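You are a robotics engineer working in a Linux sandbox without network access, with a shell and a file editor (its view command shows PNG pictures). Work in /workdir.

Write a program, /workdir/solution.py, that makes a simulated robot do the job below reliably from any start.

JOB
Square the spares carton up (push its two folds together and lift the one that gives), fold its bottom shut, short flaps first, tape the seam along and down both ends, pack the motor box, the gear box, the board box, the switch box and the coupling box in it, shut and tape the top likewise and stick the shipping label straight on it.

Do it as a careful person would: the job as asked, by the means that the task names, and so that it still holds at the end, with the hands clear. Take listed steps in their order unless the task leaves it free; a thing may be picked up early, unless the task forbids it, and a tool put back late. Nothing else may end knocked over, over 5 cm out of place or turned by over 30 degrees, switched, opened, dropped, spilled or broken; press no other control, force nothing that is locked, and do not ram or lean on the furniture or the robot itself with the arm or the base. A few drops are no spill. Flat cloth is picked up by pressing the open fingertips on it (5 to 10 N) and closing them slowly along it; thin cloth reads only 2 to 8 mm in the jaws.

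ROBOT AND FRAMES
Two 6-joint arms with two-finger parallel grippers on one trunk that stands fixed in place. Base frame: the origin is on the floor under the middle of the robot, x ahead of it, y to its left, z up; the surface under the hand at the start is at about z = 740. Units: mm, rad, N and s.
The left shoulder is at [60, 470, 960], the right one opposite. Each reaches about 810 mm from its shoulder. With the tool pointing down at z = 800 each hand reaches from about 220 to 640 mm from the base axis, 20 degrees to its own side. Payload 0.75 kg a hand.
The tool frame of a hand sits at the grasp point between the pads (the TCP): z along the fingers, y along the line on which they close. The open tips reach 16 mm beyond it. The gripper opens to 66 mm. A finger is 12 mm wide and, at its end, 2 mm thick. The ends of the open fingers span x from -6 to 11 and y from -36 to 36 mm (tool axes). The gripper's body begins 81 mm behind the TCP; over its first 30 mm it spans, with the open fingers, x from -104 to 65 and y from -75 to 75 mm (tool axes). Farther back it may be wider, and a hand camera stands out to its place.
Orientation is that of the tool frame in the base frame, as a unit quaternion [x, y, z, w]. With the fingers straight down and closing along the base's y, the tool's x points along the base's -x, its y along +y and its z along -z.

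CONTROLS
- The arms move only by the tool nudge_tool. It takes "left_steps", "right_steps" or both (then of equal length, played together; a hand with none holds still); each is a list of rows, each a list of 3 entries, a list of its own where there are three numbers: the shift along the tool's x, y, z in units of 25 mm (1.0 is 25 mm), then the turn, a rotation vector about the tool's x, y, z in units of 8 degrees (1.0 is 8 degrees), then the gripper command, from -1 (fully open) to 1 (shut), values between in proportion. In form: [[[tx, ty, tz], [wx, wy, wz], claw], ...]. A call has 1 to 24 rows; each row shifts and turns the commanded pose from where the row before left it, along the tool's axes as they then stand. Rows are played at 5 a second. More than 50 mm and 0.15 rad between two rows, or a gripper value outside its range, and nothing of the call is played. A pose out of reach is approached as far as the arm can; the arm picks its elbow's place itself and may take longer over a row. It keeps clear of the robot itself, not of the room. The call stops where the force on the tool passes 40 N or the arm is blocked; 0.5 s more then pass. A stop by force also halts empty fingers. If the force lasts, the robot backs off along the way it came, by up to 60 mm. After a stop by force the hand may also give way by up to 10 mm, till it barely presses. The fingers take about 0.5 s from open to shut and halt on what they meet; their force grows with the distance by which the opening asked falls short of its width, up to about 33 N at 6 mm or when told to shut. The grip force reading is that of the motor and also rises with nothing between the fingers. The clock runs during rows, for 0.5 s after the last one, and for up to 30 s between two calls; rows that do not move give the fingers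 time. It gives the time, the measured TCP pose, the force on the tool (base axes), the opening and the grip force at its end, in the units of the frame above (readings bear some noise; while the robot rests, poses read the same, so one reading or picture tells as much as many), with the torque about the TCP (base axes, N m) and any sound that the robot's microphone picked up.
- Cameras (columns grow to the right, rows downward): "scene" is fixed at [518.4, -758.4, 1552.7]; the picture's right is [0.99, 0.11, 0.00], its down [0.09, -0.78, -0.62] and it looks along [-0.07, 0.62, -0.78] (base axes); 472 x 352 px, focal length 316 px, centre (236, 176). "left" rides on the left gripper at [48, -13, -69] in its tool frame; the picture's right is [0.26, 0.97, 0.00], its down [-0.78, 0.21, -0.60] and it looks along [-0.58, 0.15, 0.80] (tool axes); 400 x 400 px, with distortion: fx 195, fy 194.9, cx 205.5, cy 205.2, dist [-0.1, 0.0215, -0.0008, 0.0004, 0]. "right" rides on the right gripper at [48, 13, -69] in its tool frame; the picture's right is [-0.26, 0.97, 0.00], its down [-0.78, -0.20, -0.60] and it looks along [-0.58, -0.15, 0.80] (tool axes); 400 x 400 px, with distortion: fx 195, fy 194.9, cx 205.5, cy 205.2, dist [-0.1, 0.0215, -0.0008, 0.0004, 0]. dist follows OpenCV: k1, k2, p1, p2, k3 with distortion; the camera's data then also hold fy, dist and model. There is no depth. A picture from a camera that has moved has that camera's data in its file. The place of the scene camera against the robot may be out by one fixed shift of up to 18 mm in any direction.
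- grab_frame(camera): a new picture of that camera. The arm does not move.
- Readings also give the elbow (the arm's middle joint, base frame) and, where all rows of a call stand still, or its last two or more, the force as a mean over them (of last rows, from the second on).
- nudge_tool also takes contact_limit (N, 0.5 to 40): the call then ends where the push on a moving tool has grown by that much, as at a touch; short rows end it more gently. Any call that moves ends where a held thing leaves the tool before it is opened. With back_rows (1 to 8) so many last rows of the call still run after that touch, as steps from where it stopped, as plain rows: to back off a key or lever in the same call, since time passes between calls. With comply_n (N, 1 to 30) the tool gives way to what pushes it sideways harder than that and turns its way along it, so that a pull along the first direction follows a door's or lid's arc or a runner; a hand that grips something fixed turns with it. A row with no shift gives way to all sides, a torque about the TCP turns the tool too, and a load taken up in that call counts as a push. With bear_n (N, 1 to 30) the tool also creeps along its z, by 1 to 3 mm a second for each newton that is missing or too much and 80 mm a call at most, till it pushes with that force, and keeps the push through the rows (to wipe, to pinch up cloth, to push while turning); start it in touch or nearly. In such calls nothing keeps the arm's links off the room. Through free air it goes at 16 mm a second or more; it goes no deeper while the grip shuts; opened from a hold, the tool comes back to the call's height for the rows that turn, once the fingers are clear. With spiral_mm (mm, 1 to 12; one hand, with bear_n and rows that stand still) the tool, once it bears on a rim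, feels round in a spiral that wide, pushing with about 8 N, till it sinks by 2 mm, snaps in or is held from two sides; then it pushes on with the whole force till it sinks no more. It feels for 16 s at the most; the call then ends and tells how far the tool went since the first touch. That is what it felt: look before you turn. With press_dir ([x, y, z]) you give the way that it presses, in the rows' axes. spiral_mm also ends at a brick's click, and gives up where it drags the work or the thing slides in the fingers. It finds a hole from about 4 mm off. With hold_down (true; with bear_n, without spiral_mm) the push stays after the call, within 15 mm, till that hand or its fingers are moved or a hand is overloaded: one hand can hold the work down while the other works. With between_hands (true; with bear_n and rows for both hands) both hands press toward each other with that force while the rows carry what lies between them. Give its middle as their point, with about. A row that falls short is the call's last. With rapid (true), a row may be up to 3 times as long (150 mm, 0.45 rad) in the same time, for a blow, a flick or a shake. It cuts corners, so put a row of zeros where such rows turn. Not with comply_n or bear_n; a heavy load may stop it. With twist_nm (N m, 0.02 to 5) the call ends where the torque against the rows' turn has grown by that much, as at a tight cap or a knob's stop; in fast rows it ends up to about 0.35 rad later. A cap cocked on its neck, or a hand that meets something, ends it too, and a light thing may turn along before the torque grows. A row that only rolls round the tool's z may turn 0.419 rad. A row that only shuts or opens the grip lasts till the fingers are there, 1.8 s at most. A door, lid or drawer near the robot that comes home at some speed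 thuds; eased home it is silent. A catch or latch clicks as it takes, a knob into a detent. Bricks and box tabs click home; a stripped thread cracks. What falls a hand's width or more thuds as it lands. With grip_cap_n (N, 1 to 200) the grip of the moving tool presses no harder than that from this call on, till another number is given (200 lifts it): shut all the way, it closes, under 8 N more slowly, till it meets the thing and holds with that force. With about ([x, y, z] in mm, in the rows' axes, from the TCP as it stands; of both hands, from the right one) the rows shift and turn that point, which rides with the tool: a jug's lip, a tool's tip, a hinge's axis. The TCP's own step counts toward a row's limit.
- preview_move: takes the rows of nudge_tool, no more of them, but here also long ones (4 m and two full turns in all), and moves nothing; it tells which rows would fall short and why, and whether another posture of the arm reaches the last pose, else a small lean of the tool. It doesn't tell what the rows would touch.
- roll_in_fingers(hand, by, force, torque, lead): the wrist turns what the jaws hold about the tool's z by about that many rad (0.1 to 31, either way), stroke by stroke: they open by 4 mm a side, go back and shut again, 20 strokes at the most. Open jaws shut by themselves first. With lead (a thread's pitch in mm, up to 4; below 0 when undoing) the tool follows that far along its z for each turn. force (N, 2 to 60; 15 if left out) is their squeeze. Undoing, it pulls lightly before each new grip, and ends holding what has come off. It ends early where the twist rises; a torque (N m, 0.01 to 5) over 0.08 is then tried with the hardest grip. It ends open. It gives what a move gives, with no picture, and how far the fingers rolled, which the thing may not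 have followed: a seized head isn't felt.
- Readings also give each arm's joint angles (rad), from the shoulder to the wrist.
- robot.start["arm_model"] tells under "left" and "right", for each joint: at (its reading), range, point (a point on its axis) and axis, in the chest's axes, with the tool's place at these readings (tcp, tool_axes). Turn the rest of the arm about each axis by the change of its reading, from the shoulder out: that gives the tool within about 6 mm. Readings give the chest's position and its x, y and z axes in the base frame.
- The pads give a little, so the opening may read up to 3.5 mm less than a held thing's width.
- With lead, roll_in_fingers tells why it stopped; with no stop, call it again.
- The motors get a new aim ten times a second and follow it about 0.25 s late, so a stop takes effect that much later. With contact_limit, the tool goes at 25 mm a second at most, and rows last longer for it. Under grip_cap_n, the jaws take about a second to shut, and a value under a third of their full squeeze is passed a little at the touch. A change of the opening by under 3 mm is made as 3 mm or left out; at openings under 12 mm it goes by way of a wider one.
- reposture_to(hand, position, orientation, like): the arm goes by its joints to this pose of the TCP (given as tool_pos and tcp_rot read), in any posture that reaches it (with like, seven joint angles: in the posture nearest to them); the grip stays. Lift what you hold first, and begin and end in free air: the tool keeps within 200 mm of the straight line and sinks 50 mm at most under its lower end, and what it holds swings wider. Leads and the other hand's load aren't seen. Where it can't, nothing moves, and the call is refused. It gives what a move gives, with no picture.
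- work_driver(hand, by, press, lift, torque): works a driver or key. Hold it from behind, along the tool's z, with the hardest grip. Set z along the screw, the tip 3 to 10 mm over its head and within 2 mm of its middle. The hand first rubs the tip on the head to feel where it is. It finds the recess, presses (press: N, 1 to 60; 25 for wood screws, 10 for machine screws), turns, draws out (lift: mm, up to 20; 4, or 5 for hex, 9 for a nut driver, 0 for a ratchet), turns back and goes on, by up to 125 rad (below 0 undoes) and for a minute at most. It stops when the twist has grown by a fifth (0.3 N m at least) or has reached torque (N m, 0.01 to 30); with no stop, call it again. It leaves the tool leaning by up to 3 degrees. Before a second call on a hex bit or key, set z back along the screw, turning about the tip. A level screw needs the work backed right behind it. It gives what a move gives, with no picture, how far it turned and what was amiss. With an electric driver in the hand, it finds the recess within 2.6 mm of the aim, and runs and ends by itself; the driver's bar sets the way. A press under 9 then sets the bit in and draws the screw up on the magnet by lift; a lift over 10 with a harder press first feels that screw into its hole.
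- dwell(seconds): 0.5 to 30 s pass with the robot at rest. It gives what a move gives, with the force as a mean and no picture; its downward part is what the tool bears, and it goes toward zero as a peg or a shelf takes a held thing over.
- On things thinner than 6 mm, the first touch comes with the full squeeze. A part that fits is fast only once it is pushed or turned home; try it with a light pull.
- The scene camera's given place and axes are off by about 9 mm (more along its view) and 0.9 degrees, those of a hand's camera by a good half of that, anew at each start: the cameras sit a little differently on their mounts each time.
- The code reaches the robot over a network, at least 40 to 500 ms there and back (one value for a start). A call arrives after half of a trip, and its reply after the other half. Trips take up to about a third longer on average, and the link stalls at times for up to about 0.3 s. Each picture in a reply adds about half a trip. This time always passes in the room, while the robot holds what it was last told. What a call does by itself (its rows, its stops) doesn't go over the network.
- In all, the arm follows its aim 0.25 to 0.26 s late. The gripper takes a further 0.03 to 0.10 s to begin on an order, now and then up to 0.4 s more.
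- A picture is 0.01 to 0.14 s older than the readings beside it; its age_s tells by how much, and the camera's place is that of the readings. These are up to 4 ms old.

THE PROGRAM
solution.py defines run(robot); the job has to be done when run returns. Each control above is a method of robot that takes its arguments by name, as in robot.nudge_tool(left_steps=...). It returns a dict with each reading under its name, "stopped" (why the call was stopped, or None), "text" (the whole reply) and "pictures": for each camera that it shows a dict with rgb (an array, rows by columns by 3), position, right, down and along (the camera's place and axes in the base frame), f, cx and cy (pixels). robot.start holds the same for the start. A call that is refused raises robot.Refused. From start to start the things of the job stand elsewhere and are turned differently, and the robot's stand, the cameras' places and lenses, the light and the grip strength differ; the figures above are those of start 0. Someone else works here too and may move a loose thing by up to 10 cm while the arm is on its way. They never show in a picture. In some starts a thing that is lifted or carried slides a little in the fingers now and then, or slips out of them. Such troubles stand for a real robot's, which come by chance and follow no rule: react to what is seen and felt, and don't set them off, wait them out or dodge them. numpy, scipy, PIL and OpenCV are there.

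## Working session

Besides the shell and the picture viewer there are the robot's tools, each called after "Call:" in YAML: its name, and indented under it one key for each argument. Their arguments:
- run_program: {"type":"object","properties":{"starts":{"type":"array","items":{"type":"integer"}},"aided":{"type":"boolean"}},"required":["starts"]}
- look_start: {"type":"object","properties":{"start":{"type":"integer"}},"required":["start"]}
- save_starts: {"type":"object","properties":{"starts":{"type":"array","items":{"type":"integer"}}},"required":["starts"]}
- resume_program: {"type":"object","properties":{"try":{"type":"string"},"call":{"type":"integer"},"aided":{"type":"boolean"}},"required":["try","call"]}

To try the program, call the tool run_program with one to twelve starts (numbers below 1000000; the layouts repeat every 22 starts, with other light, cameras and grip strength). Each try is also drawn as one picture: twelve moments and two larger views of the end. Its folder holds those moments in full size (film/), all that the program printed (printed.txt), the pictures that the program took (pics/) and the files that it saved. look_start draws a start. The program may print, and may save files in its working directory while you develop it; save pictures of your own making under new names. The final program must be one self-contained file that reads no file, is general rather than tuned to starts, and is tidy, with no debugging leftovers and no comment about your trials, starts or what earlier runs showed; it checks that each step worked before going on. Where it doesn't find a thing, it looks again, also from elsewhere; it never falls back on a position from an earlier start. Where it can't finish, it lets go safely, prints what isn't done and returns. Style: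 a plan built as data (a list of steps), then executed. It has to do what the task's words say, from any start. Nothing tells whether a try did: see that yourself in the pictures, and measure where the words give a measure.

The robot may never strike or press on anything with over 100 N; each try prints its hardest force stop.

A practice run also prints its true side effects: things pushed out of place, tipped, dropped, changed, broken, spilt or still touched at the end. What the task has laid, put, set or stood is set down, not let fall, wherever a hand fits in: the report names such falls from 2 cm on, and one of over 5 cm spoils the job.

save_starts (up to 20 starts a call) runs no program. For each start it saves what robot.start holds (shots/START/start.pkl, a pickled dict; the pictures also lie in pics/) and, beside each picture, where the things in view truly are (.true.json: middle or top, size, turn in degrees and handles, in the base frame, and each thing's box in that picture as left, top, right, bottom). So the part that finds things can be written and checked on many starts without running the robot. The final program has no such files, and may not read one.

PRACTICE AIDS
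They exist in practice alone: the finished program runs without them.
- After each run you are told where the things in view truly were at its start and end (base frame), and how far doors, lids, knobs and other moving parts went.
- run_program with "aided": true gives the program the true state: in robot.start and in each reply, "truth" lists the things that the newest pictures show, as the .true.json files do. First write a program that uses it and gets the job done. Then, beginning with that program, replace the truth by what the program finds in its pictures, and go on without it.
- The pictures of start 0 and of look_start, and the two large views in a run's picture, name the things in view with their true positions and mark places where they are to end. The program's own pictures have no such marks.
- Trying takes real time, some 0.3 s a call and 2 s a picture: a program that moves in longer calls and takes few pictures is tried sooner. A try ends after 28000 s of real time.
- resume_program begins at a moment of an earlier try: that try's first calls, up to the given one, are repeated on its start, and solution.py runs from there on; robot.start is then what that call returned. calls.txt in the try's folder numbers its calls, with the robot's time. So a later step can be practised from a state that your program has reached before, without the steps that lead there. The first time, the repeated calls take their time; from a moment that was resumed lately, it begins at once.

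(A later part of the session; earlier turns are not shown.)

```bash
cd /workdir; cat src/c_vision.py; cat src/d_calibration.py; cat src/e_survey.py
```

```text
# ------------------------------------------------------------------ vision

class View:
    """A picture freed of lens distortion, with its camera's pose and its colour measures."""

    def __init__(self, picture):
        rgb = picture['rgb'].astype(np.float32)
        self.focal, self.middle = picture['f'], vec(picture['cx'], picture['cy']) - 0.5
        self.hidden = np.zeros(rgb.shape[:2], np.uint8)
        if picture.get('dist') is not None:
            lens = np.array([[self.focal, 0, self.middle[0]], [0, picture['fy'], self.middle[1]],
                             [0, 0, 1]])
            self.middle = vec(240, 240)
            ideal = np.array([[self.focal, 0, 240], [0, self.focal, 240], [0, 0, 1.0]])
            maps = cv2.initUndistortRectifyMap(lens, vec(*picture['dist']), None, ideal,
                                               (480, 480), cv2.CV_32FC1)
            rgb = cv2.remap(rgb, *maps, cv2.INTER_LINEAR)
            self.hidden = cv2.remap(self.hidden, *maps, cv2.INTER_LINEAR, borderValue=255)
        axes = np.column_stack([picture['right'], picture['down'], picture['along']])
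        self.pose = self.told = vec(*picture['position']), Rotation.from_matrix(axes).as_matrix()
        self.rgb, self.border, self.colours = rgb, self.hidden.copy(), {}
        red, green, blue = np.moveaxis(cv2.GaussianBlur(rgb, (0, 0), 0.6) + 6, 2, 0)
        self.red, self.blue, self.light = np.log(red / green), np.log(blue / green), green

    def project(self, points):
        local = (points - self.pose[0]) @ self.pose[1]
        pixels = self.middle + self.focal * local[..., :2] / np.maximum(local[..., 2:], 1)
        return np.clip(pixels, -5000, 5000)

    def sample(self, image, pixels, outside=0.0):
        return map_coordinates(image, [pixels[..., 1], pixels[..., 0]], float, 1, cval=outside)

    def stencil(self, pieces):
        """The window that convex pieces, given by their corners, show in, and their mask in it."""
        pixels = self.project(np.vstack(pieces))
        size = self.hidden.shape[::-1]
        low = np.clip(pixels.min(0), 0, np.subtract(size, 1)).astype(int)
        high = np.clip(pixels.max(0) + 2, low + 1, size).astype(int)
        mask = np.zeros((high - low)[::-1], np.uint8)
        pixels, first = np.rint((pixels - low) * 16).astype(np.int32), 0
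        for piece in pieces:
            cv2.fillConvexPoly(mask, cv2.convexHull(pixels[first:first + len(piece)]), 1, shift=4)
            first += len(piece)
        return np.s_[low[1]:high[1], low[0]:high[0]], mask

    def draw(self, pieces):
        picture = np.zeros_like(self.hidden)
        window, mask = self.stencil(pieces)
        picture[window] = mask
        return picture

    def hide_balls(self, balls, margin):
        depths = (balls[:, :3] - self.pose[0]) @ self.pose[1][:, 2]
        for pixel, depth, radius in zip(self.project(balls[:, :3]), depths, balls[:, 3] + margin):
            if depth > radius:
                size = radius * np.hypot(self.focal, norm(pixel - self.middle)) / depth
                cv2.circle(self.hidden, (int(pixel[0]), int(pixel[1])), int(size + 1), 255, -1)

    def hide_pieces(self, pieces, margin):
        self.hidden |= 255 * cv2.dilate(self.draw(pieces), np.ones((2 * margin + 1,) * 2))

    def colour(self, name):
        """How much each pixel has the named colour, from 0 to 1."""
        if name not in self.colours:
            self.colours[name] = self.measure(name)
        return self.colours[name]

    def measure(self, name):
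        red, blue = self.red, self.blue
        if name == 'brown':
            return ramp(red - blue, 0.14, 0.3) * ramp(red, -0.02, 0.08) * ramp(blue, -0.04, -0.14)
        if name == 'card':
            return self.colour('brown') * ramp(red - blue, 1.0, 0.85)
        if name == 'tape':
            return ramp(red - blue, 0.75, 0.9) * ramp(red, 0.2, 0.3) * ramp(blue, -0.3, -0.4)
        if name == 'yellow':
            return ramp(blue, -0.15, -0.3) * ramp(red, -0.12, -0.04) * ramp(red + blue / 3, 0.07, 0)
        if name == 'red':
            return ramp(red, 0.16, 0.32) * ramp(red + 2 * blue, -0.05, 0.1)
        teal = (red < -0.18) & (np.abs(blue - 0.02) < 0.14) & (self.hidden == 0)
        tint, level = (np.median(blue[teal]), np.median(self.light[teal])) if teal.any() else (0, 150)
        if name == 'table':
            return ramp(red, -0.08, -0.17) * ramp(np.abs(blue - tint), 0.15, 0.08)
        if name == 'blue':
            return ramp(blue - tint, 0.08, 0.17) * ramp(blue - red, 0.2, 0.35)
        if name == 'green':
            return ramp(blue - tint, -0.07, -0.15) * ramp(red, -0.1, -0.2)
        if name == 'dark':
            return ramp(self.light / level, 0.75, 0.55) * ramp(np.hypot(red, blue), 0.35, 0.25)
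        plain = ramp(np.hypot(red, blue), 0.22, 0.12)
        if name == 'pale':
            return plain * ramp(self.light / level, 0.4, 0.55)
        return plain * ramp(self.light / level, 0.85, 1.1)


@dataclass
class Sight:
    """A view with the evidence, pixel by pixel, for a thing and for its surroundings."""
    view: View
    inside: np.ndarray
    outside: np.ndarray

    @classmethod
    def of(cls, view, colour):
        inside = view.colour(colour)
        return cls(view, inside, 1 - inside)

    def __post_init__(self):
        self.evidence = ((self.inside - self.outside) * (self.view.hidden == 0)).astype(np.float32)

    def cover(self, pieces):
        """Pixels of the thing that the pieces cover, less those of its surroundings."""
        window, mask = self.view.stencil(pieces)
        return float((self.evidence[window] * mask).sum())

    def outline(self, pieces):
        """Points on the silhouette, as weights of the pieces' corners, and their normals."""
        view, first, weights, normals = self.view, 0, [], []
        pixels = view.project(np.vstack(pieces))
        for piece in pieces:
            flat = pixels[first:first + len(piece)].astype(np.float32)
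            hull = cv2.convexHull(flat, returnPoints=False)[:, 0] + first
            first += len(piece)
            for i, j in zip(hull, np.roll(hull, -1)):
                edge = pixels[j] - pixels[i]
                count = int(min(norm(edge) / 3 + 0.5, 150))
                if count:
                    rows = np.zeros((count, len(pixels)))
                    rows[:, j] = (np.arange(count) + 0.5) / count
                    rows[:, i] = 1 - rows[:, j]
                    weights.append(rows)
                    normals.append(np.tile(unit([edge[1], -edge[0]]), (count, 1)))
        if not weights:
            return np.zeros((0, len(pixels))), np.zeros((0, 2))
        weights, normals = np.vstack(weights), np.vstack(normals)
        points = weights @ pixels
        free = view.sample(view.draw(pieces), points + 2 * normals, 1) < 0.1
        for step in (-3, 3):
            free &= view.sample(view.hidden, points + step * normals, 1) == 0
        return weights[free], normals[free]

    def trace(self, pieces, reach):
        """Outline points with the picture's edge within reach pixels, and the count of all."""
        view = self.view
        weights, normals = self.outline(pieces)
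        points = weights @ view.project(np.vstack(pieces))
        steps = np.arange(-reach - 3, reach + 3.1, 0.5)
        lines = points[:, None] + steps[:, None] * normals[:, None]
        seen = view.sample(view.hidden, lines, 1) == 0
        inside, outside = (uniform_filter1d(view.sample(image, lines) * seen, 5)
                           for image in (self.inside, self.outside))
        merit = np.minimum(inside[:, 2:-10], outside[:, 10:-2])
        merit = np.minimum(merit, 0.8) + 0.2 * (inside[:, 4:-8] + outside[:, 8:-4])
        best = (merit - 0.3 * np.abs(steps[6:-6]) / reach).argmax(1)
        found = merit[np.arange(len(best)), best] > 0.7
        points = (points + steps[6 + best][:, None] * normals)[found]
        weights, normals, total = weights[found], normals[found], len(found)
        lines = points[:, None] + np.arange(-3, 3.1, 0.5)[:, None] * normals[:, None]
        colours = np.stack([view.sample(view.rgb[..., c], lines) for c in range(3)], -1)
        colours -= 0.85 * colours.mean(-1, keepdims=True)
        inner, outer = colours[:, :2].mean(1), colours[:, -2:].mean(1)
        contrast = (inner - outer) / (((inner - outer) ** 2).sum(1, keepdims=True) + 1)
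        share = np.einsum('nsc,nc->ns', colours[:, 2:-2] - outer[:, None], contrast)
        offsets = np.clip(share, 0, 1).sum(1) * 0.5 - 2.25
        return weights, normals, (points * normals).sum(1) + offsets, total


@dataclass
class Match:
    """Fitted values, with their information matrix and the outline points that agree."""
    values: np.ndarray
    information: np.ndarray
    agreeing: int
    total: int

    def good(self, share, count):
        return self.agreeing >= max(count, share * self.total)


def search(shape, guess, spread, sights, rounds=12, crowd=48):
    """Values near guess at which shape(values) covers most of the thing and least else."""
    random = np.random.default_rng(0)
    mean, scatter = np.zeros(len(guess)), np.eye(len(guess))
    for _ in range(rounds):
        tries = random.multivariate_normal(mean, scatter, crowd)
        shapes = [shape(guess + z * spread) for z in tries]
        merit = [sum(sight.cover(pieces) for sight in sights) - 2 * z @ z
                 for pieces, z in zip(shapes, tries)]
        best = tries[np.argsort(merit)[-crowd // 6:]]
        scatter = 0.3 * scatter + 0.7 * (best - mean).T @ (best - mean) / len(best)
        mean = best.mean(0)
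    return guess + mean * spread


def fit(shape, guess, spread, sights, reaches=(8, 4, 3, 2)):
    """Move the silhouette of shape(values) onto the edges in the pictures."""
    guess, spread = vec(*guess), vec(*spread)
    z = np.zeros(len(guess))
    for reach in reaches:
        traces = [sight.trace(shape(guess + z * spread), reach) for sight in sights]

        def errors(at):
            points = np.vstack(shape(guess + at * spread))
            return np.concatenate([(weights @ sight.view.project(points) * normals).sum(1) - aims
                                   for sight, (weights, normals, aims, _) in zip(sights, traces)])

        for scale in (reach, reach / 2, reach / 4, reach / 5):
            error = errors(z)
            slope = np.column_stack([(errors(z + dz) - error) * 1e3
                                     for dz in np.eye(len(z)) / 1e3])
            trusted = slope.T / (1 + (error / scale) ** 2)
            z = z - np.linalg.solve(trusted @ slope + np.eye(len(z)), trusted @ error + z)
    return Match(guess + z * spread, trusted @ slope / np.outer(spread, spread),
                 int((np.abs(errors(z)) < 1.2).sum()), sum(trace[3] for trace in traces))


def locate(shape, guess, spread, sights):
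    rough = search(shape, vec(*guess), vec(*spread), sights)
    return fit(shape, rough, spread, sights)


# ------------------------------------------------------------- calibration

JOINT_DOUBT = np.radians([1.2, 0.6, 0.6, 3.5, 2.0, 2.0])
MOUNT_DOUBT = vec(4, 4, 10, 0.008, 0.008, 0.008)
SCENE_DOUBT = vec(12, 12, 25, 0.014, 0.014, 0.014)
FLAT_OPENING = 2.0
FINGER_SHAPE = vec(-1.6, 8.3, 0, 2, -24.8, 21.4, 6.4, 29.4)


def joints(reading, hand):
    angles = reading[f'{hand}_joint angles']
    return vec(*angles[:2], *angles[3:]) * MIRROR[hand]


def fingers(gap):
    """Each finger's tapered end as eight corners in the tool frame."""
    s = FINGER_SHAPE
    ends = ((TIP, s[0:2], s[2:4]), (-48, s[4:6], s[6:8]))
    return [np.array([(x, side * (gap / 2 + y), z) for z, xs, ys in ends for x in xs for y in ys])
            for side in (-1, 1)]


def nudged(pose, change):
    """A pose shifted and turned in its own axes by six numbers."""
    return compose(pose, (change[:3], spin(change[3:])))


def flat_carton(values):
    return corners(Carton.lying(*values, FLAT_OPENING).blocks())


def find_camera(sight, pieces, spread, reaches):
    """The camera's pose from the outline of a thing whose place is taken as known."""
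    start = sight.view.pose

    def shape(change):
        shift, axes = compose(start, invert(nudged(start, change)))
        return [shift + piece @ axes.T for piece in pieces]

    match = fit(shape, np.zeros(6), spread, [sight], reaches)
    return nudged(start, match.values), match


def pose_gauge(pose, match, slop):
    """Function that gives a pose's weighted distance from a measured one."""
    scatter = np.linalg.inv(match.information + np.diag(vec(1, 1, 1, 1e5, 1e5, 1e5) / 1e6))
    weights = np.linalg.cholesky(np.linalg.inv(scatter + np.diag(slop ** 2))).T
    back = invert(pose)

    def gauge(other):
        shift, axes = compose(back, other)
        return weights @ np.r_[shift, cv2.Rodrigues(axes)[0][:, 0]]
    return gauge


class Calibration:
    """The errors of the joint readings and of the cameras' places."""

    def __init__(self, start):
        told = {name: View(picture).told for name, picture in start['pictures'].items()}
        self.told = {hand: compose(invert(forward(hand, joints(start, hand))), told[hand])
                     for hand in HANDS}
        self.told['scene'] = told['scene']
        self.adopt(np.zeros(30))

    def adopt(self, z):
        self.z = z
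        self.offset = {hand: z[6 * i:6 * i + 6] * JOINT_DOUBT for i, hand in enumerate(HANDS)}
        self.mount = {hand: nudged(self.told[hand], z[12 + 6 * i:18 + 6 * i] * MOUNT_DOUBT)
                      for i, hand in enumerate(HANDS)}
        self.scene = nudged(self.told['scene'], z[24:30] * SCENE_DOUBT)

    def camera(self, name, read):
        """A camera's pose, given the joint readings of both arms."""
        if name == 'scene':
            return self.scene
        return compose(forward(name, read[name] + self.offset[name]), self.mount[name])

    def finger_gauge(self, hand, views, gap):
        """The hand camera's mount, from the fingers: they alone are colourless in every view."""
        chroma = np.max([np.linalg.norm(np.diff(view.rgb), axis=2) for view in views], axis=0)
        merged = copy.copy(views[0])
        merged.rgb = np.dstack([np.minimum(chroma, 90), 0 * chroma, 0 * chroma])
        merged.pose, merged.hidden = self.told[hand], merged.border
        beyond = ramp(chroma, 14, 28)
        pose, match = find_camera(Sight(merged, 1 - beyond, beyond), fingers(gap), MOUNT_DOUBT,
                                  (28, 14, 7, 4, 2))
        if not match.good(0.3, 60):
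            raise Failed(f'the {hand} camera does not see its fingers')
        return pose_gauge(pose, match, vec(0.3, 0.3, 0.3, 0.004, 0.004, 0.004))

    def solve(self, shots, flat, gaps):
        """Fit all errors to (camera name, joint readings, view) shots of the flat carton."""
        mounts = {hand: self.finger_gauge(hand, [v for n, _, v in shots if n == hand], gaps[hand])
                  for hand in HANDS}
        for reaches in ((36, 18, 9, 4, 3), (10, 5, 3, 2), (4, 2)):
            gauges = []
            for name, read, view in shots:
                view.pose = self.camera(name, read)
                pose, match = find_camera(Sight.of(view, 'card'), flat_carton(flat),
                                          vec(25, 25, 25, 0.08, 0.08, 0.08), reaches)
                slop = vec(1, 1, 1, 0.002, 0.002, 0.002) * (0.1 if name == 'scene' else 1)
                if match.good(0.4, 40):
                    gauges.append((name, read, pose_gauge(pose, match, slop)))
            assumed = vec(*flat[:2], 0), yawed(flat[2])

            def errors(z):
                self.adopt(z[:30])
                x, y, yaw = flat + z[30:]
                back = compose(assumed, invert((vec(x, y, 0), yawed(yaw))))
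                seen = [gauge(compose(back, self.camera(n, read))) for n, read, gauge in gauges]
                seen += [mounts[hand](self.mount[hand]) for hand in HANDS]
                return np.concatenate([e / (1 + e @ e / 30) ** 0.25 for e in seen]
                                      + [z[:30], z[30:] / 30])

            z = least_squares(errors, np.r_[self.z, 0, 0, 0], method='lm', xtol=1e-3, ftol=1e-4).x
            self.adopt(z[:30])
            flat = flat + z[30:]
        for name, read, view in shots:
            view.pose = self.camera(name, read)
        used = [name for name, _, _ in gauges]
        if min(used.count(hand) for hand in HANDS) < 3 or 'scene' not in used:
            raise Failed('too few clear views of the flat carton')
        return flat


# ------------------------------------------------------------------ survey

CELL = 5.0
GRID = np.stack(np.meshgrid(np.arange(150, 900, CELL), np.arange(-1200, 700, CELL),
                            indexing='ij'), axis=-1)


def top_view(views, colour, height):
    """Map of how much a colour is seen at each GRID cell, at a height over the table."""
    total, weight = np.zeros(GRID.shape[:2]), np.full(GRID.shape[:2], 0.02)
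    for view in views:
        rays = vec(*GRID[0, 0], TABLE + height) - view.pose[0]
        lens = np.array([[view.focal, 0, view.middle[0]], [0, view.focal, view.middle[1]],
                         [0, 0, 1]])
        warp = lens @ view.pose[1].T @ np.column_stack([(0, CELL, 0), (CELL, 0, 0), rays])
        shown, seen = (cv2.warpPerspective(image.astype(np.float32), warp, GRID.shape[1::-1],
                                           flags=cv2.INTER_LINEAR | cv2.WARP_INVERSE_MAP)
                       for image in (view.hidden == 0, view.colour(colour)))
        x, y = GRID[:, :1, 0] - view.pose[0][0], GRID[:1, :, 1] - view.pose[0][1]
        distance = np.sqrt(x * x + y * y + rays[2] ** 2)
        ahead = view.pose[1][0, 2] * x + view.pose[1][1, 2] * y + view.pose[1][2, 2] * rays[2] > 0
        trust = np.maximum(-rays[2] / distance - 0.25, 0) * 500 / distance * (shown > 0.99) * ahead
        total += trust * seen
        weight += trust
    return total / weight


def smooth(chart, width):
    return cv2.GaussianBlur(chart, (0, 0), width / CELL / 3)


def peak(chart):
    index = np.unravel_index(chart.argmax(), chart.shape)
    return GRID[index], chart[index]


def cells_near(blocks, distance):
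    """Mask of the cells within a distance of the blocks' footprints."""
    mask = np.ones(GRID.shape[:2], np.uint8)
    for points in corners(blocks):
        cells = np.rint((points[:, :2] - GRID[0, 0]) / CELL).astype(np.int32)
        cv2.fillConvexPoly(mask, cv2.convexHull(cells[:, ::-1].copy()), 0)
    return cv2.distanceTransform(mask, cv2.DIST_L2, 5) * CELL <= distance


def cell_value(chart, points):
    index = (np.asarray(points)[..., :2] - GRID[0, 0]) / CELL
    return map_coordinates(chart, np.moveaxis(np.atleast_2d(index), -1, 0), float, 1)


def largest_patch(mask):
    _, labels, stats, _ = cv2.connectedComponentsWithStats(mask.astype(np.uint8))
    return labels == 1 + stats[1:, cv2.CC_STAT_AREA].argmax() if mask.any() else mask


def table_depth(bare):
    """How far each cell lies inside the table's edge (below 0: outside it)."""
    patch = cv2.morphologyEx((bare > 0.55).astype(np.uint8), cv2.MORPH_OPEN, np.ones((8, 8)))
    if patch.sum() * CELL ** 2 < 1e5:
        raise Failed('the table is not in view')
    top = np.zeros(patch.shape, np.uint8)
    cv2.fillConvexPoly(top, cv2.convexHull(cv2.findNonZero(patch)), 1)
    return (cv2.distanceTransform(top, cv2.DIST_L2, 5)
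            - cv2.distanceTransform(1 - top, cv2.DIST_L2, 5)) * CELL


def best_views(views, point, count):
    """The views that show a point unhidden, from nearest and from most steeply above."""
    def merit(view):
        ray = view.pose[0] - point
        around = view.project(point + 35 * np.array([heading(a) for a in range(0, 360, 45)]))
        shown = (view.sample(view.hidden, around, 1) == 0).mean()
        return shown ** 3 * view.focal * ray[2] / (ray @ ray)
    return [view for view in sorted(views, key=merit, reverse=True)[:count] if merit(view) > 0.03]


def find_flat_carton(views):
    patch = largest_patch((top_view(views, 'card', 10) > 0.5) & (GRID[..., 0] < 720))
    if patch.sum() * CELL ** 2 < 2e4:
        raise Failed('no flat carton in view')
    guess = np.r_[GRID[patch].mean(0) + (0, WIDTH / 2), 90]
    match = locate(flat_carton, guess, (45, 45, 18), [Sight.of(view, 'card') for view in views])
    if not match.good(0.4, 40):
        raise Failed('the flat carton does not show clearly')
    return match.values


def find_gun(views, allowed):
    """The lying tape gun's x, y and yaw, or None."""
    red = top_view(views, 'red', 50) * allowed
    ring = smooth(top_view(views, 'tape', 50), 130)
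    hub, strength = peak(smooth(red, 60) * ring)
    views = best_views(views, vec(*hub, TABLE + 50), 2)
    if strength < 0.03 or not views:
        return None
    yaw = max(range(0, 360, 5), key=lambda a: cell_value(
        red, [hub - heading(a + 10)[:2] * r for r in range(80, 190, 10)]).sum())
    guess = np.r_[hub - (yawed(yaw) @ ROLL)[:2], yaw]
    match = locate(lambda v: gun_red_parts(gun_lying(*v)), guess, (10, 10, 6),
                   [Sight.of(view, 'red') for view in views])
    return match.values if match.good(0.5, 30) else None


def find_label(views, allowed):
    """The label's x, y and yaw on its feeder, or None."""
    dark = top_view(views, 'dark', 65) * allowed
    centre, strength = peak(smooth(top_view(views, 'white', FEEDER_SIZE[2]) * allowed, 70)
                            * smooth(dark, 150))
    views = best_views(views, vec(*centre, TABLE + FEEDER_SIZE[2]), 2)
    if strength < 0.03 or not views:
        return None
    match = locate(lambda v: [corners(label_block(*v))], np.r_[centre, 0], (10, 10, 20),
                   [Sight.of(view, 'white') for view in views])
    return match.values if match.good(0.5, 25) else None


def find_leaflet(views, bare):
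    """A block round the leaflet that stands at the back of the table, in a list."""
    white = (smooth(top_view(views, 'white', 0), 90) > 0.3) & (bare < 0.15) & (GRID[..., 0] > 550)
    patch = largest_patch(cv2.morphologyEx(white.astype(np.uint8), cv2.MORPH_OPEN, np.ones((9, 9))))
    if patch.sum() * CELL ** 2 < 1.5e4:
        return []
    centre, size, angle = cv2.minAreaRect(GRID[patch].astype(np.float32))
    return [box_block(size + (270,), *centre, angle)]


def box_sight(view, colour):
    other = np.max([view.colour(name) for name in ('table', 'card', 'blue', 'yellow', 'green', 'red')
                    if name != colour], axis=0)
    inside = np.maximum(view.colour(colour), view.colour('pale') * (1 - other))
    inside = cv2.morphologyEx(inside, cv2.MORPH_CLOSE, np.ones((5, 5)))
    return Sight(view, inside, 1 - inside)


def find_box(name, views, allowed, any_way_up=False):
    """A box's block, or None."""
    colour, size = BOXES[name]
    chart = smooth(top_view(views, colour, size[2] * 0.8) * allowed, 40)
    chart *= ramp(smooth(top_view(views, 'table', size[2] / 2), 25), 0.7, 0.1)
    chart *= ramp(smooth(top_view(views, 'table', 0), 200), 0, 0.35)
    sizes = [size] + any_way_up * [(size[0], size[2], size[1]), (size[1], size[2], size[0])]
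    for _ in range(3):
        centre, strength = peak(chart)
        near = best_views(views, vec(*centre, TABLE + size[2]), 2)
        if strength < 0.15 or not near:
            return None
        sights, found = [box_sight(view, colour) for view in near], []
        for s in sizes:
            match = locate(lambda v: [corners(box_block(s, *v))], np.r_[centre, 0], (9, 9, 60),
                           sights)
            if match.good(0.55, 18):
                found.append((match.agreeing / match.total, box_block(s, *match.values)))
        if found:
            return max(found, key=lambda f: f[0])[1]
        chart[np.linalg.norm(GRID - centre, axis=2) < 45] = 0
    return None
```

```bash
cd /workdir; cat dev/xlib.py; cat dev/gunlib.py
```

```text
import numpy as np, time, json, cv2
from scipy.spatial.transform import Rotation as Rot
np.set_printoptions(precision=1,suppress=True,linewidth=200)
_LOG=[];DATA=[]
def print(*a): _LOG.append(' '.join(str(x) for x in a))
HANDS=('left','right')
def unit(v):
    v=np.array(v,float);return v/np.linalg.norm(v)
def V(*a): return np.array(a,float)
def frame(z,y):
    z=unit(z);y=np.array(y,float);y=unit(y-z*(y@z));return np.column_stack([np.cross(y,z),y,z])
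def framex(z,x):
    z=unit(z);x=np.array(x,float);x=unit(x-z*(x@z));return np.column_stack([x,np.cross(z,x),z])
def rot(axis,deg): return Rot.from_rotvec(unit(axis)*np.radians(deg)).as_matrix()
def rv(M): return Rot.from_matrix(M).as_rotvec()
def Rz(a): c,s=np.cos(a),np.sin(a);return np.array([[c,-s,0],[s,c,0],[0,0,1.]])
def Ry(a): c,s=np.cos(a),np.sin(a);return np.array([[c,0,s],[0,1,0],[-s,0,c]])
def Rx(a): c,s=np.cos(a),np.sin(a);return np.array([[1,0,0],[0,c,-s],[0,s,c]])
SH={'left':V(60,470,960),'right':V(60,-470,960)}
L1,L2,L3,BEND=305.9,300.,199.7,0.1974
T0=np.array([[0,0,1.],[0,1,0],[-1,0,0]])   # tool axes in last link axes (x forward)
def fk(h,q):
    "q: 6 canonical joints (right arm signs)"
    A=Rz(q[0]);e=SH[h]+A@V(np.sin(q[1]+BEND),0,np.cos(q[1]+BEND))*L1
    F=A@Ry(q[1]+q[2]-np.pi/2);w=e+F[:,0]*L2
    G=F@Rx(q[3])@Ry(q[4])@Rx(q[5])
    return w+G[:,0]*L3,G@T0,e,w
def ik(h,p,M,flip=False):
    w=np.array(p,float)-M[:,2]*L3-SH[h];d=np.linalg.norm(w)
    q0=np.arctan2(w[1],w[0]);r=np.hypot(w[0],w[1]);a=np.arctan2(r,w[2])
    dd=min(d,L1+L2-1e-6)
    b=np.arccos((L1**2+dd**2-L2**2)/(2*L1*dd));c=np.arccos((L2**2+dd**2-L1**2)/(2*L2*dd))
    q1=a-b-BEND;q2=a+c-q1
    F=Rz(q0)@Ry(q1+q2-np.pi/2);W=F.T@M@T0.T
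    q4=np.arccos(np.clip(W[0,0],-1,1));q3=np.arctan2(W[1,0],-W[2,0])
    if flip: q4=-q4;q3=(q3+2*np.pi)%(2*np.pi)-np.pi
    X=(Rx(q3)@Ry(q4)).T@W;q5=np.arctan2(X[2,1],X[1,1])
    return V(q0,q1,q2,q3,q4,q5),d
LO=V(-3.054,-1.815,0.035,-3.054,-1.833,-3.054);HI=V(3.054,1.222,3.107,3.054,2.199,3.054)
def canon(h,j):
    q=V(j[0],j[1],j[3],j[4],j[5],j[6])
    return q*V(-1,1,1,-1,1,-1) if h=='left' else q
def uncanon(h,q):
    q=q*V(-1,1,1,-1,1,-1) if h=='left' else q
    return [q[0],q[1],0.,q[2],q[3],q[4],q[5]]
class Stop(Exception): pass
OFF={'left':np.radians([.75,1.2,-1.1,-.3,2.5,1.1]),'right':np.radians([-.9,-.3,-.1,1.1,2.2,-.6])}
def near(h,p,M,q0):
    best=None
    for f in(False,True):
        q,d=ik(h,p,M,f)
        for j in(3,5): q[j]=q0[j]+(q[j]-q0[j]+np.pi)%(2*np.pi)-np.pi
        c=np.abs(q-q0).sum()
        if best is None or c<best[0]: best=(c,q,d)
    return best[1:]
def margin(h,q,P):
    m=9.
    for (p0,M0),(p1,M1) in zip([P[0]]+P[:-1],P):
        r=rv(M0.T@M1);n=int(max(1,np.ceil(np.linalg.norm(V(*p1)-p0)/36),np.ceil(np.linalg.norm(r)/.12)))
        for i in range(1,n+1):
            q1,d=near(h,p0+(V(*p1)-p0)*i/n,M0@Rot.from_rotvec(r*i/n).as_matrix(),q)
            m=min(m,(q1-LO).min(),(HI-q1).min(),(600-d)/50,abs(q1[4])-.1,(.42-np.abs(q1-q).max())*3);q=q1
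    return m
def sagband(h,q):
    g=grav(h,q);return V(0,.0023*g[1],.002*g[2],0,0,0),V(.0047,.004+.0014*abs(g[1]),.011,.004,.0025,.006)
class X:
    def __init__(s,robot,state=None):
        s.r=robot;s.last=robot.start;s.n=0;s.seen={};s.ff=1.;s.mem={}
        s.qw={h:s.q(h)+OFF[h] for h in HANDS};s.dir={h:np.zeros(6) for h in HANDS};s.bias={h:np.zeros(6) for h in HANDS}
        s.nom={h:(s.rpose(h)[0]+V(0,0,7),np.diag([-1.,1,-1])) for h in HANDS};s.g={h:-1. for h in HANDS}
        if state:
            s.nom={h:(V(*state['nom'][h][0]),Rot.from_quat(state['nom'][h][1]).as_matrix()) for h in HANDS};s.g=state['g'];s.n=state['n'];s.seen=state.get('seen',{});s.mem=state.get('mem',{})
            for k in('qw','dir','bias'): setattr(s,k,{h:V(*state[k][h]) for h in HANDS})
        s.note(robot.start)
    @property
    def cmd(s): return {h:fk(h,s.qw[h])[:2] for h in HANDS}
    def note(s,x):
        for t in x.get('truth',[]) or []: s.seen[t['name']]=t
    def mark(s,name=''):
        print('STATE',name,json.dumps(dict(n=s.n,g=s.g,mem=s.mem,nom={h:[s.nom[h][0].tolist(),Rot.from_matrix(s.nom[h][1]).as_quat().tolist()] for h in HANDS},seen=s.seen,**{k:{h:getattr(s,k)[h].tolist() for h in HANDS} for k in('qw','dir','bias')})))
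    def rpose(s,h):
        return np.array(s.last[h+'_tool_pos'],float),Rot.from_quat(s.last[h+'_tcp_rot']).as_matrix()
    def pose(s,h): return fk(h,s.q(h)+OFF[h])[:2]
    def q(s,h): return canon(h,s.last[h+'_joint angles'])
    def rep(s,hs):
        for h in hs:
            p,M=s.cmd[h];q,Q=s.pose(h)
            print(f'#{s.n} {h[0]} at',q,'e',q-p,'r',np.degrees(rv(Q@M.T)),'F',V(*s.last[h+'_contact_force']),'g',s.last[h+'_finger_gap'],s.last['stopped'] or '')
        for l in s.last['text'].split('\n'):
            if l and not any(l.startswith(k) for k in('time','left_','right_','chest','left joints','right joints')): print('   >>',l[:300])
    def aim(s,h,p,M):
        q,d=near(h,p,M,s.qw[h])
        if d>600 or np.any(q<LO) or np.any(q>HI): print('UNREACHABLE',h,p,d,np.round(q,2).tolist());raise Stop
        if np.abs(q-s.qw[h]).max()>.45: print('SINGULAR',h,p,np.round(q,2).tolist(),np.round(s.qw[h],2).tolist());raise Stop
        s.dir[h]=np.clip(s.dir[h]+(q-s.qw[h])/.004,-1,1);s.qw[h]=q;sag,band=sagband(h,q)
        qc=q-OFF[h]-sag-s.bias[h]+s.ff*band*s.dir[h];qc[2]=max(qc[2],BEND+.2)
        return fk(h,qc)[:2]
    def resync(s,h):
        s.nom[h]=s.rpose(h);s.qw[h]=s.q(h)+OFF[h];s.dir[h]*=0
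    def learn(s,h):
        "take the rest error as load"
        s.bias[h]=s.bias[h]+(s.q(h)+OFF[h]-s.qw[h])*V(0,1,1,1,1,1)
    def path(s,left=None,right=None,v=36,w=0.12,quiet=False,**kw):
        "lists of (p,M[,g]) waypoints; same length if both"
        W={h:x for h,x in(('left',left),('right',right)) if x};rows={h:[] for h in W};poses={h:[] for h in W}
        cur={h:s.cmd[h] for h in W};nom={h:s.nom[h] for h in W};keep=({h:s.qw[h] for h in W},{h:s.dir[h] for h in W})
        try:
          for k in range(len(next(iter(W.values())))):
            n=1;seg={}
            for h in W:
                p0,M0=cur[h];x=W[h][k];p=p0 if x[0] is None else V(*x[0]);M=M0 if x[1] is None else x[1]
                if len(x)>2: s.g[h]=float(x[2])
                r=rv(M0.T@M);seg[h]=(p0,M0,p,r,s.g[h]);cur[h]=(p,M)
                n=int(max(n,np.ceil(np.linalg.norm(p-p0)/v-1e-6),np.ceil(np.linalg.norm(r)/w-1e-6)))
            for h in W:
                p0,M0,p,r,g=seg[h]
                for i in range(1,n+1):
                    a,A=s.aim(h,p0+(p-p0)*i/n,M0@Rot.from_rotvec(r*i/n).as_matrix());b,B=nom[h]
                    d=B.T@(a-b);t=rv(B.T@A);d*=min(1,49.5/(np.linalg.norm(d)+1e-9));t*=min(1,.149/(np.linalg.norm(t)+1e-9))
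                    nom[h]=(b+B@d,B@Rot.from_rotvec(t).as_matrix())
                    rows[h].append([(d/25).tolist(),(t/np.radians(8)).tolist(),g]);poses[h].append(nom[h])
        except Stop:
            s.qw.update(keep[0]);s.dir.update(keep[1]);raise
        N=len(next(iter(rows.values())))
        for i in range(0,N,24):
            s.last=s.r.nudge_tool(**{h+'_steps':rows[h][i:i+24] for h in W},**kw);s.n+=1;s.note(s.last)
            for h in W: s.nom[h]=poses[h][min(i+23,N-1)]
            if s.last['stopped'] or (not quiet and i+24>=N): s.rep(W)
            if 'out of reach' in s.last['text']:
                s.rep(W);raise Stop
            if s.last['stopped']:
                for h in W: s.resync(h)
                return s.last['stopped']
        DATA.append(dict(n=s.n,kw=kw,want={h:s.qw[h].tolist() for h in W},dir={h:s.dir[h].tolist() for h in W},read={k:v for k,v in s.last.items() if k.startswith(('left','right','stopped','time'))}))
    def jpath(s,h,Q,step=.08,**kw):
        rows=[];nom=s.nom[h];poses=[]
        for q1 in Q:
            q0=s.qw[h];q1=V(*q1);n=int(np.ceil(max(np.abs(q1-q0).max(),np.abs(q1-q0)[3:].sum()*.7,np.linalg.norm(fk(h,q1)[0]-fk(h,q0)[0])/380)/step))
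            for i in range(1,n+1):
                q=q0+(q1-q0)*i/n;s.dir[h]=np.clip(s.dir[h]+(q-s.qw[h])/.004,-1,1);s.qw[h]=q;sag,band=sagband(h,q)
                qc=q-OFF[h]-sag-s.bias[h]+s.ff*band*s.dir[h]
                if abs(qc[4])<.03: continue
                a,A=fk(h,qc)[:2];b,B=nom;d=B.T@(a-b);t=rv(B.T@A);d*=min(1,49.5/(np.linalg.norm(d)+1e-9));t*=min(1,.149/(np.linalg.norm(t)+1e-9))
                nom=(b+B@d,B@Rot.from_rotvec(t).as_matrix());rows.append([(d/25).tolist(),(t/np.radians(8)).tolist(),s.g[h]]);poses.append(nom)
        for i in range(0,len(rows),24):
            s.last=s.r.nudge_tool(**{h+'_steps':rows[i:i+24]},**kw);s.n+=1;s.note(s.last);s.nom[h]=poses[min(i+23,len(rows)-1)]
            s.rep([h]);print('   q',np.round(s.q(h)+OFF[h],2).tolist())
            if s.last['stopped'] or 'out of reach' in s.last['text']: raise Stop
    def go(s,h,p=None,M=None,g=None,**kw):
        return s.path(**{h:[(p,M) if g is None else (p,M,g)]},**kw)
    def rel(s,h,d,**kw): return s.go(h,s.cmd[h][0]+V(*d),**kw)
    def grip(s,h,g,**kw): return s.path(**{h:[(None,None,g)]*3},**kw)
    def repost(s,h,p,M,flip=False):
        q,d=ik(h,p,M,flip);s.qw[h]=q;s.dir[h]*=0;a,A=s.aim(h,p,M)
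        s.last=s.r.reposture_to(hand=h,position=list(map(float,a)),orientation=Rot.from_matrix(A).as_quat().tolist(),like=list(map(float,uncanon(h,q))));s.n+=1
        s.nom[h]=(a,A);s.rep([h])
    def enter(s,h,poses,g=None,**kw):
        "go to poses[0] in a posture from which all the poses can be followed"
        P=[x[:2] for x in poses];m=margin(h,s.qw[h],[s.cmd[h]]+P)
        if m>.1: return s.go(h,*P[0],g,**kw)
        ms=[margin(h,ik(h,*P[0],f)[0],P) for f in(0,1)];print('  posture margins',round(m,2),np.round(ms,2).tolist())
        if max(ms)<0: raise Stop
        s.repost(h,*P[0],bool(np.argmax(ms)))
        if g is not None and g!=s.g[h]: s.grip(h,g,quiet=True)
    def pic(s,c,name=None):
        x=s.r.grab_frame(camera=c);s.n+=1;s.note(x);s.fresh={t['name']:t for t in x.get('truth',[]) or []}
        p=x['pictures'][c]
        for l in x['text'].split('\n'):
            if 'heard' in l: print('   >> (pic)',l)
        if name:
            cv2.imwrite(f'{name}.png',p['rgb'][...,::-1])
            d={k:(v.tolist() if hasattr(v,'tolist') else v) for k,v in p.items() if k!='rgb'}
            d['est']={h:[a.tolist() for a in s.pose(h)] for h in HANDS};d['truth']=x.get('truth');d['read']={k:v for k,v in s.last.items() if k.startswith(('left','right'))}
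            json.dump(d,open(f'{name}.json','w'))
        return p
    def carton(s,tag=''):
        print('  carton',tag,'; '.join((f"{t['name'][14:].replace('bottom flap','B').replace('top flap','T')} {t['now']:.0f}" if 'now' in t else f"{t['name'][14:]} {t.get('centre',t.get('top'))} yaw {t['yaw']} tilt {t.get('tilt')}") for n,t in sorted(s.fresh.items()) if n.startswith('spares') and 'inside' not in n and abs(t.get('now',9))>1.5))
CAM={'left':V(48,-13,-69),'right':V(48,13,-69)}
def look(h,eye,target,up):
    "tool pose with the camera at eye and target seen 15 deg off tool z toward -x; tool x near 'up'"
    M=framex(unit(V(*target)-V(*eye)),up)@Ry(np.radians(8))
    return V(*eye)-M@CAM[h],M

def view(h,target,dist,dirn,q0=None):
    "best tool pose that sees target from about direction dirn (unit vector from target to eye)"
    best=None;dirn=unit(dirn);eye=V(*target)+dirn*dist
    for tilt in(15,25,35):
        for roll in range(0,360,15):
            a=framex(-dirn,[0.01,0.02,-1] if abs(dirn[2])<.9 else [-1,0,0])@Rz(np.radians(roll))
            M=a@Ry(np.radians(tilt));p=eye-M@CAM[h];q,d=ik(h,p,M)
            c=max(0,d-585)*.3+abs(q[3])+.5*abs(q[5])+10*np.sum(np.maximum(0,q-HI+.2)+np.maximum(0,LO+.2-q))+abs(tilt-20)*.02
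            low=min((p+M@V(a_,b_,c_))[2] for a_,b_,c_ in[(0,36,16),(0,-36,16),(65,75,-81),(65,-75,-81),(-104,30,-100),(-104,-30,-100)])
            c+=max(0,760-low)
            if best is None or c<best[0]: best=(c,p,M)
    return best[1],best[2]
def run(robot):
    x=X(robot,STATE)
    try: main(x)
    except Stop: print('stopped')
    except robot.Refused as e: print('REFUSED',e)
    except Exception:
        import traceback;print(traceback.format_exc())
    x.mark('end');json.dump(DATA,open('data.json','w'));open('log.txt','w').write('\n'.join(_LOG)+'\n')
def jac(h,q):
    p,M,e,w=fk(h,q);A=Rz(q[0]);F=A@Ry(q[1]+q[2]-np.pi/2);G=F@Rx(q[3])
    ax=[V(0,0,1),A[:,1],A[:,1],F[:,0],G[:,1],M[:,2]];pt=[SH[h],SH[h],e,w,w,w]
    return np.array([np.r_[np.cross(a,p-o)/1000,a] for a,o in zip(ax,pt)]).T
def grav(h,q):
    p,M,e,w=fk(h,q);A=Rz(q[0]);F=A@Ry(q[1]+q[2]-np.pi/2);G=F@Rx(q[3])
    ax=[V(0,0,1),A[:,1],A[:,1],F[:,0],G[:,1],M[:,2]];pt=[SH[h],SH[h],e,w,w,w]
    t=np.zeros(6)
    for c,mass,n in(((SH[h]+e)/2+.2*(e-SH[h]),.8,2),((e+w)/2,.75,3),(w+M[:,2]*75,.85,6)):
        for j in range(n): t[j]+=np.cross(c-pt[j],V(0,0,-9.81*mass))@ax[j]/1000
    return t

Z=V(0,0,1)
def tip(p,M,x=0,y=0): return V(*p)-M@V(x,y,16)
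def toward(az,el):
    a,e=np.radians([az,el]);return V(np.cos(a)*np.cos(e),np.sin(a)*np.cos(e),-np.sin(e))
TILT=np.radians(36)
MG=frame([np.sin(TILT),0,-np.cos(TILT)],[0,1,0]);PG=V(-48,-17,-3)   # tool in gun frame
ROLLER=V(141.5,-50.5,0)
def gunG(P,psi):
    a,s=np.radians([P,psi]);d=V(np.cos(a),np.sin(a),0);gx=-(d*np.cos(s)+Z*np.sin(s));gy=-d*np.sin(s)+Z*np.cos(s)
    return np.column_stack([gx,gy,np.cross(gx,gy)])
def gun(p,P,psi):
    "tool pose for roller centre at p, pull azimuth P, handle elevation psi"
    G=gunG(P,psi);return V(*p)+G@(PG-ROLLER),G@MG
def gtruth(x,B):
    t=x.fresh.get('red tape gun')
    if not t: print('  no gun in view');return
    c,hd=V(*t['centre']),V(*t['handles'][0]);v=hd-c
    psi=np.degrees(np.arctan2(v[2],v@B.d))+10.4;G=gunG(B.P,psi);r=c+G@ROLLER-V(0,0,0);r=r-B.l*(v@B.l)*1.5-B.c
    print('  gun roller u %.0f b %.0f z %.0f psi %.1f yaw %s tilt %s'%(r@B.d,r@B.l,r[2],psi,t['yaw'],t['tilt']))
    for k,t in x.fresh.items():
        if not any(w in k for w in('spares','box','label','leaflet','gun')): print('  ',t)
```

```bash
cd /workdir; wc -c dev/*.py; cat dev/b.py; cat dev/p; cat dev/stand.py | cut -c1-260
```

```text
   531 dev/b.py
  2549 dev/cl.py
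  1062 dev/e1.py
  1159 dev/e10.py
  1662 dev/e11.py
   932 dev/e12.py
   246 dev/e13.py
  1741 dev/e14.py
  2600 dev/e15.py
  1588 dev/e16.py
  2741 dev/e17.py
  2971 dev/e18.py
  2828 dev/e19.py
   893 dev/e2.py
  3726 dev/e20.py
  3297 dev/e21.py
  3636 dev/e22.py
  4024 dev/e23.py
  3885 dev/e24.py
  3698 dev/e25.py
  3680 dev/e26.py
  3816 dev/e27.py
  4201 dev/e28.py
  3818 dev/e29.py
   736 dev/e3.py
  4091 dev/e30.py
  4292 dev/e31.py
  4097 dev/e32.py
  3875 dev/e33.py
   917 dev/e4.py
  7684 dev/e40.py
   971 dev/e5.py
   142 dev/e6.py
   681 dev/e7.py
   382 dev/e8.py
  1077 dev/e9.py
  2392 dev/geo.py
   955 dev/gunlib.py
  1138 dev/lib.py
  1238 dev/stand.py
 12968 dev/xlib.py
108920 total
#!/usr/bin/env python3
# b.py exp.py [try mark] : build solution.py from xlib + experiment
import sys,re
st='None'
if len(sys.argv)>2:
    import glob
    d=glob.glob(f'/workdir/runs/{sys.argv[2]}*')[0]
    for l in open(d+'/log.txt'):
        if l.startswith('STATE '+sys.argv[3]+' '):
            js=l.split(' ',2)[2].strip();st='json.loads(%r)'%js
            import json;print(d,'call',json.loads(js)['n'])
open('/workdir/solution.py','w').write(open('/workdir/dev/xlib.py').read()+'\nSTATE='+st+'\n'+open(sys.argv[1]).read())
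#!/bin/bash
d=$(ls -d /workdir/runs/${1}* | tail -1); echo $d; grep -v '^STATE' $d/log.txt | cut -c1-${2:-260}
def stand(x,c,P):
    h='left'
    x.rel(h,[0,20,30],v=10);x.rel(h,[0,10,60]);x.pic('scene','a');x.carton('free')
    t=x.seen['spares carton back bottom flap']
    o=V(*t['pivot']);u=unit(V(*t['axis']));v=V(1,0,0);v=unit(v-u*(u@v));w=np.cross(u,v)
    K=np.column_stack([u,v,w]);a=np.radians(45)
    Mk=framex([np.sin(a),np.cos(a),0],[-1,0,0]);pk=V(-72,-68,0)
    def pose(o,K): return o+K@pk,K@Mk
    p,M=pose(o,K)
    P=np.radians(P);d=V(np.cos(P),np.sin(P),0);l=V(np.sin(P),-np.cos(P),0)
    K1=np.column_stack([-d,-Z,l]);o1=c+l*83+Z*188
    corners=np.array([[i*120,51+j*137,-85+k*87] for i in(-1,1) for j in(-1,1) for k in(-1,1)])
    st=[(p-M[:,2]*70,M),(p,M)];r=rv(K1@K.T);m0=o+K@V(0,51,-85);m1=o1+K1@V(0,51,-85)
    for f in np.linspace(0,1,9):
        Kf=Rot.from_rotvec(r*f).as_matrix()@K;of=m0+(m1-m0)*f-Kf@V(0,51,-85);of[2]=740+35-(corners@Kf.T)[:,2].min();st.append(pose(of,Kf))
    st.append(pose(o1,K1))
    x.go(h,V(330,60,930),g=-1)
    x.enter(h,st,g=-1);x.go(h,p,M,v=15);x.grip(h,1);x.mark('pinched')
    x.rel('right',[0,-40,60]);x.go('right',V(300,-420,1000))
    x.path(left=st[2:7],v=20,w=.08);x.pic('scene');x.carton('air')
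    x.path(left=st[7:],v=20,w=.08);x.pic('scene','st');x.carton('stood');x.mark('stood')
```

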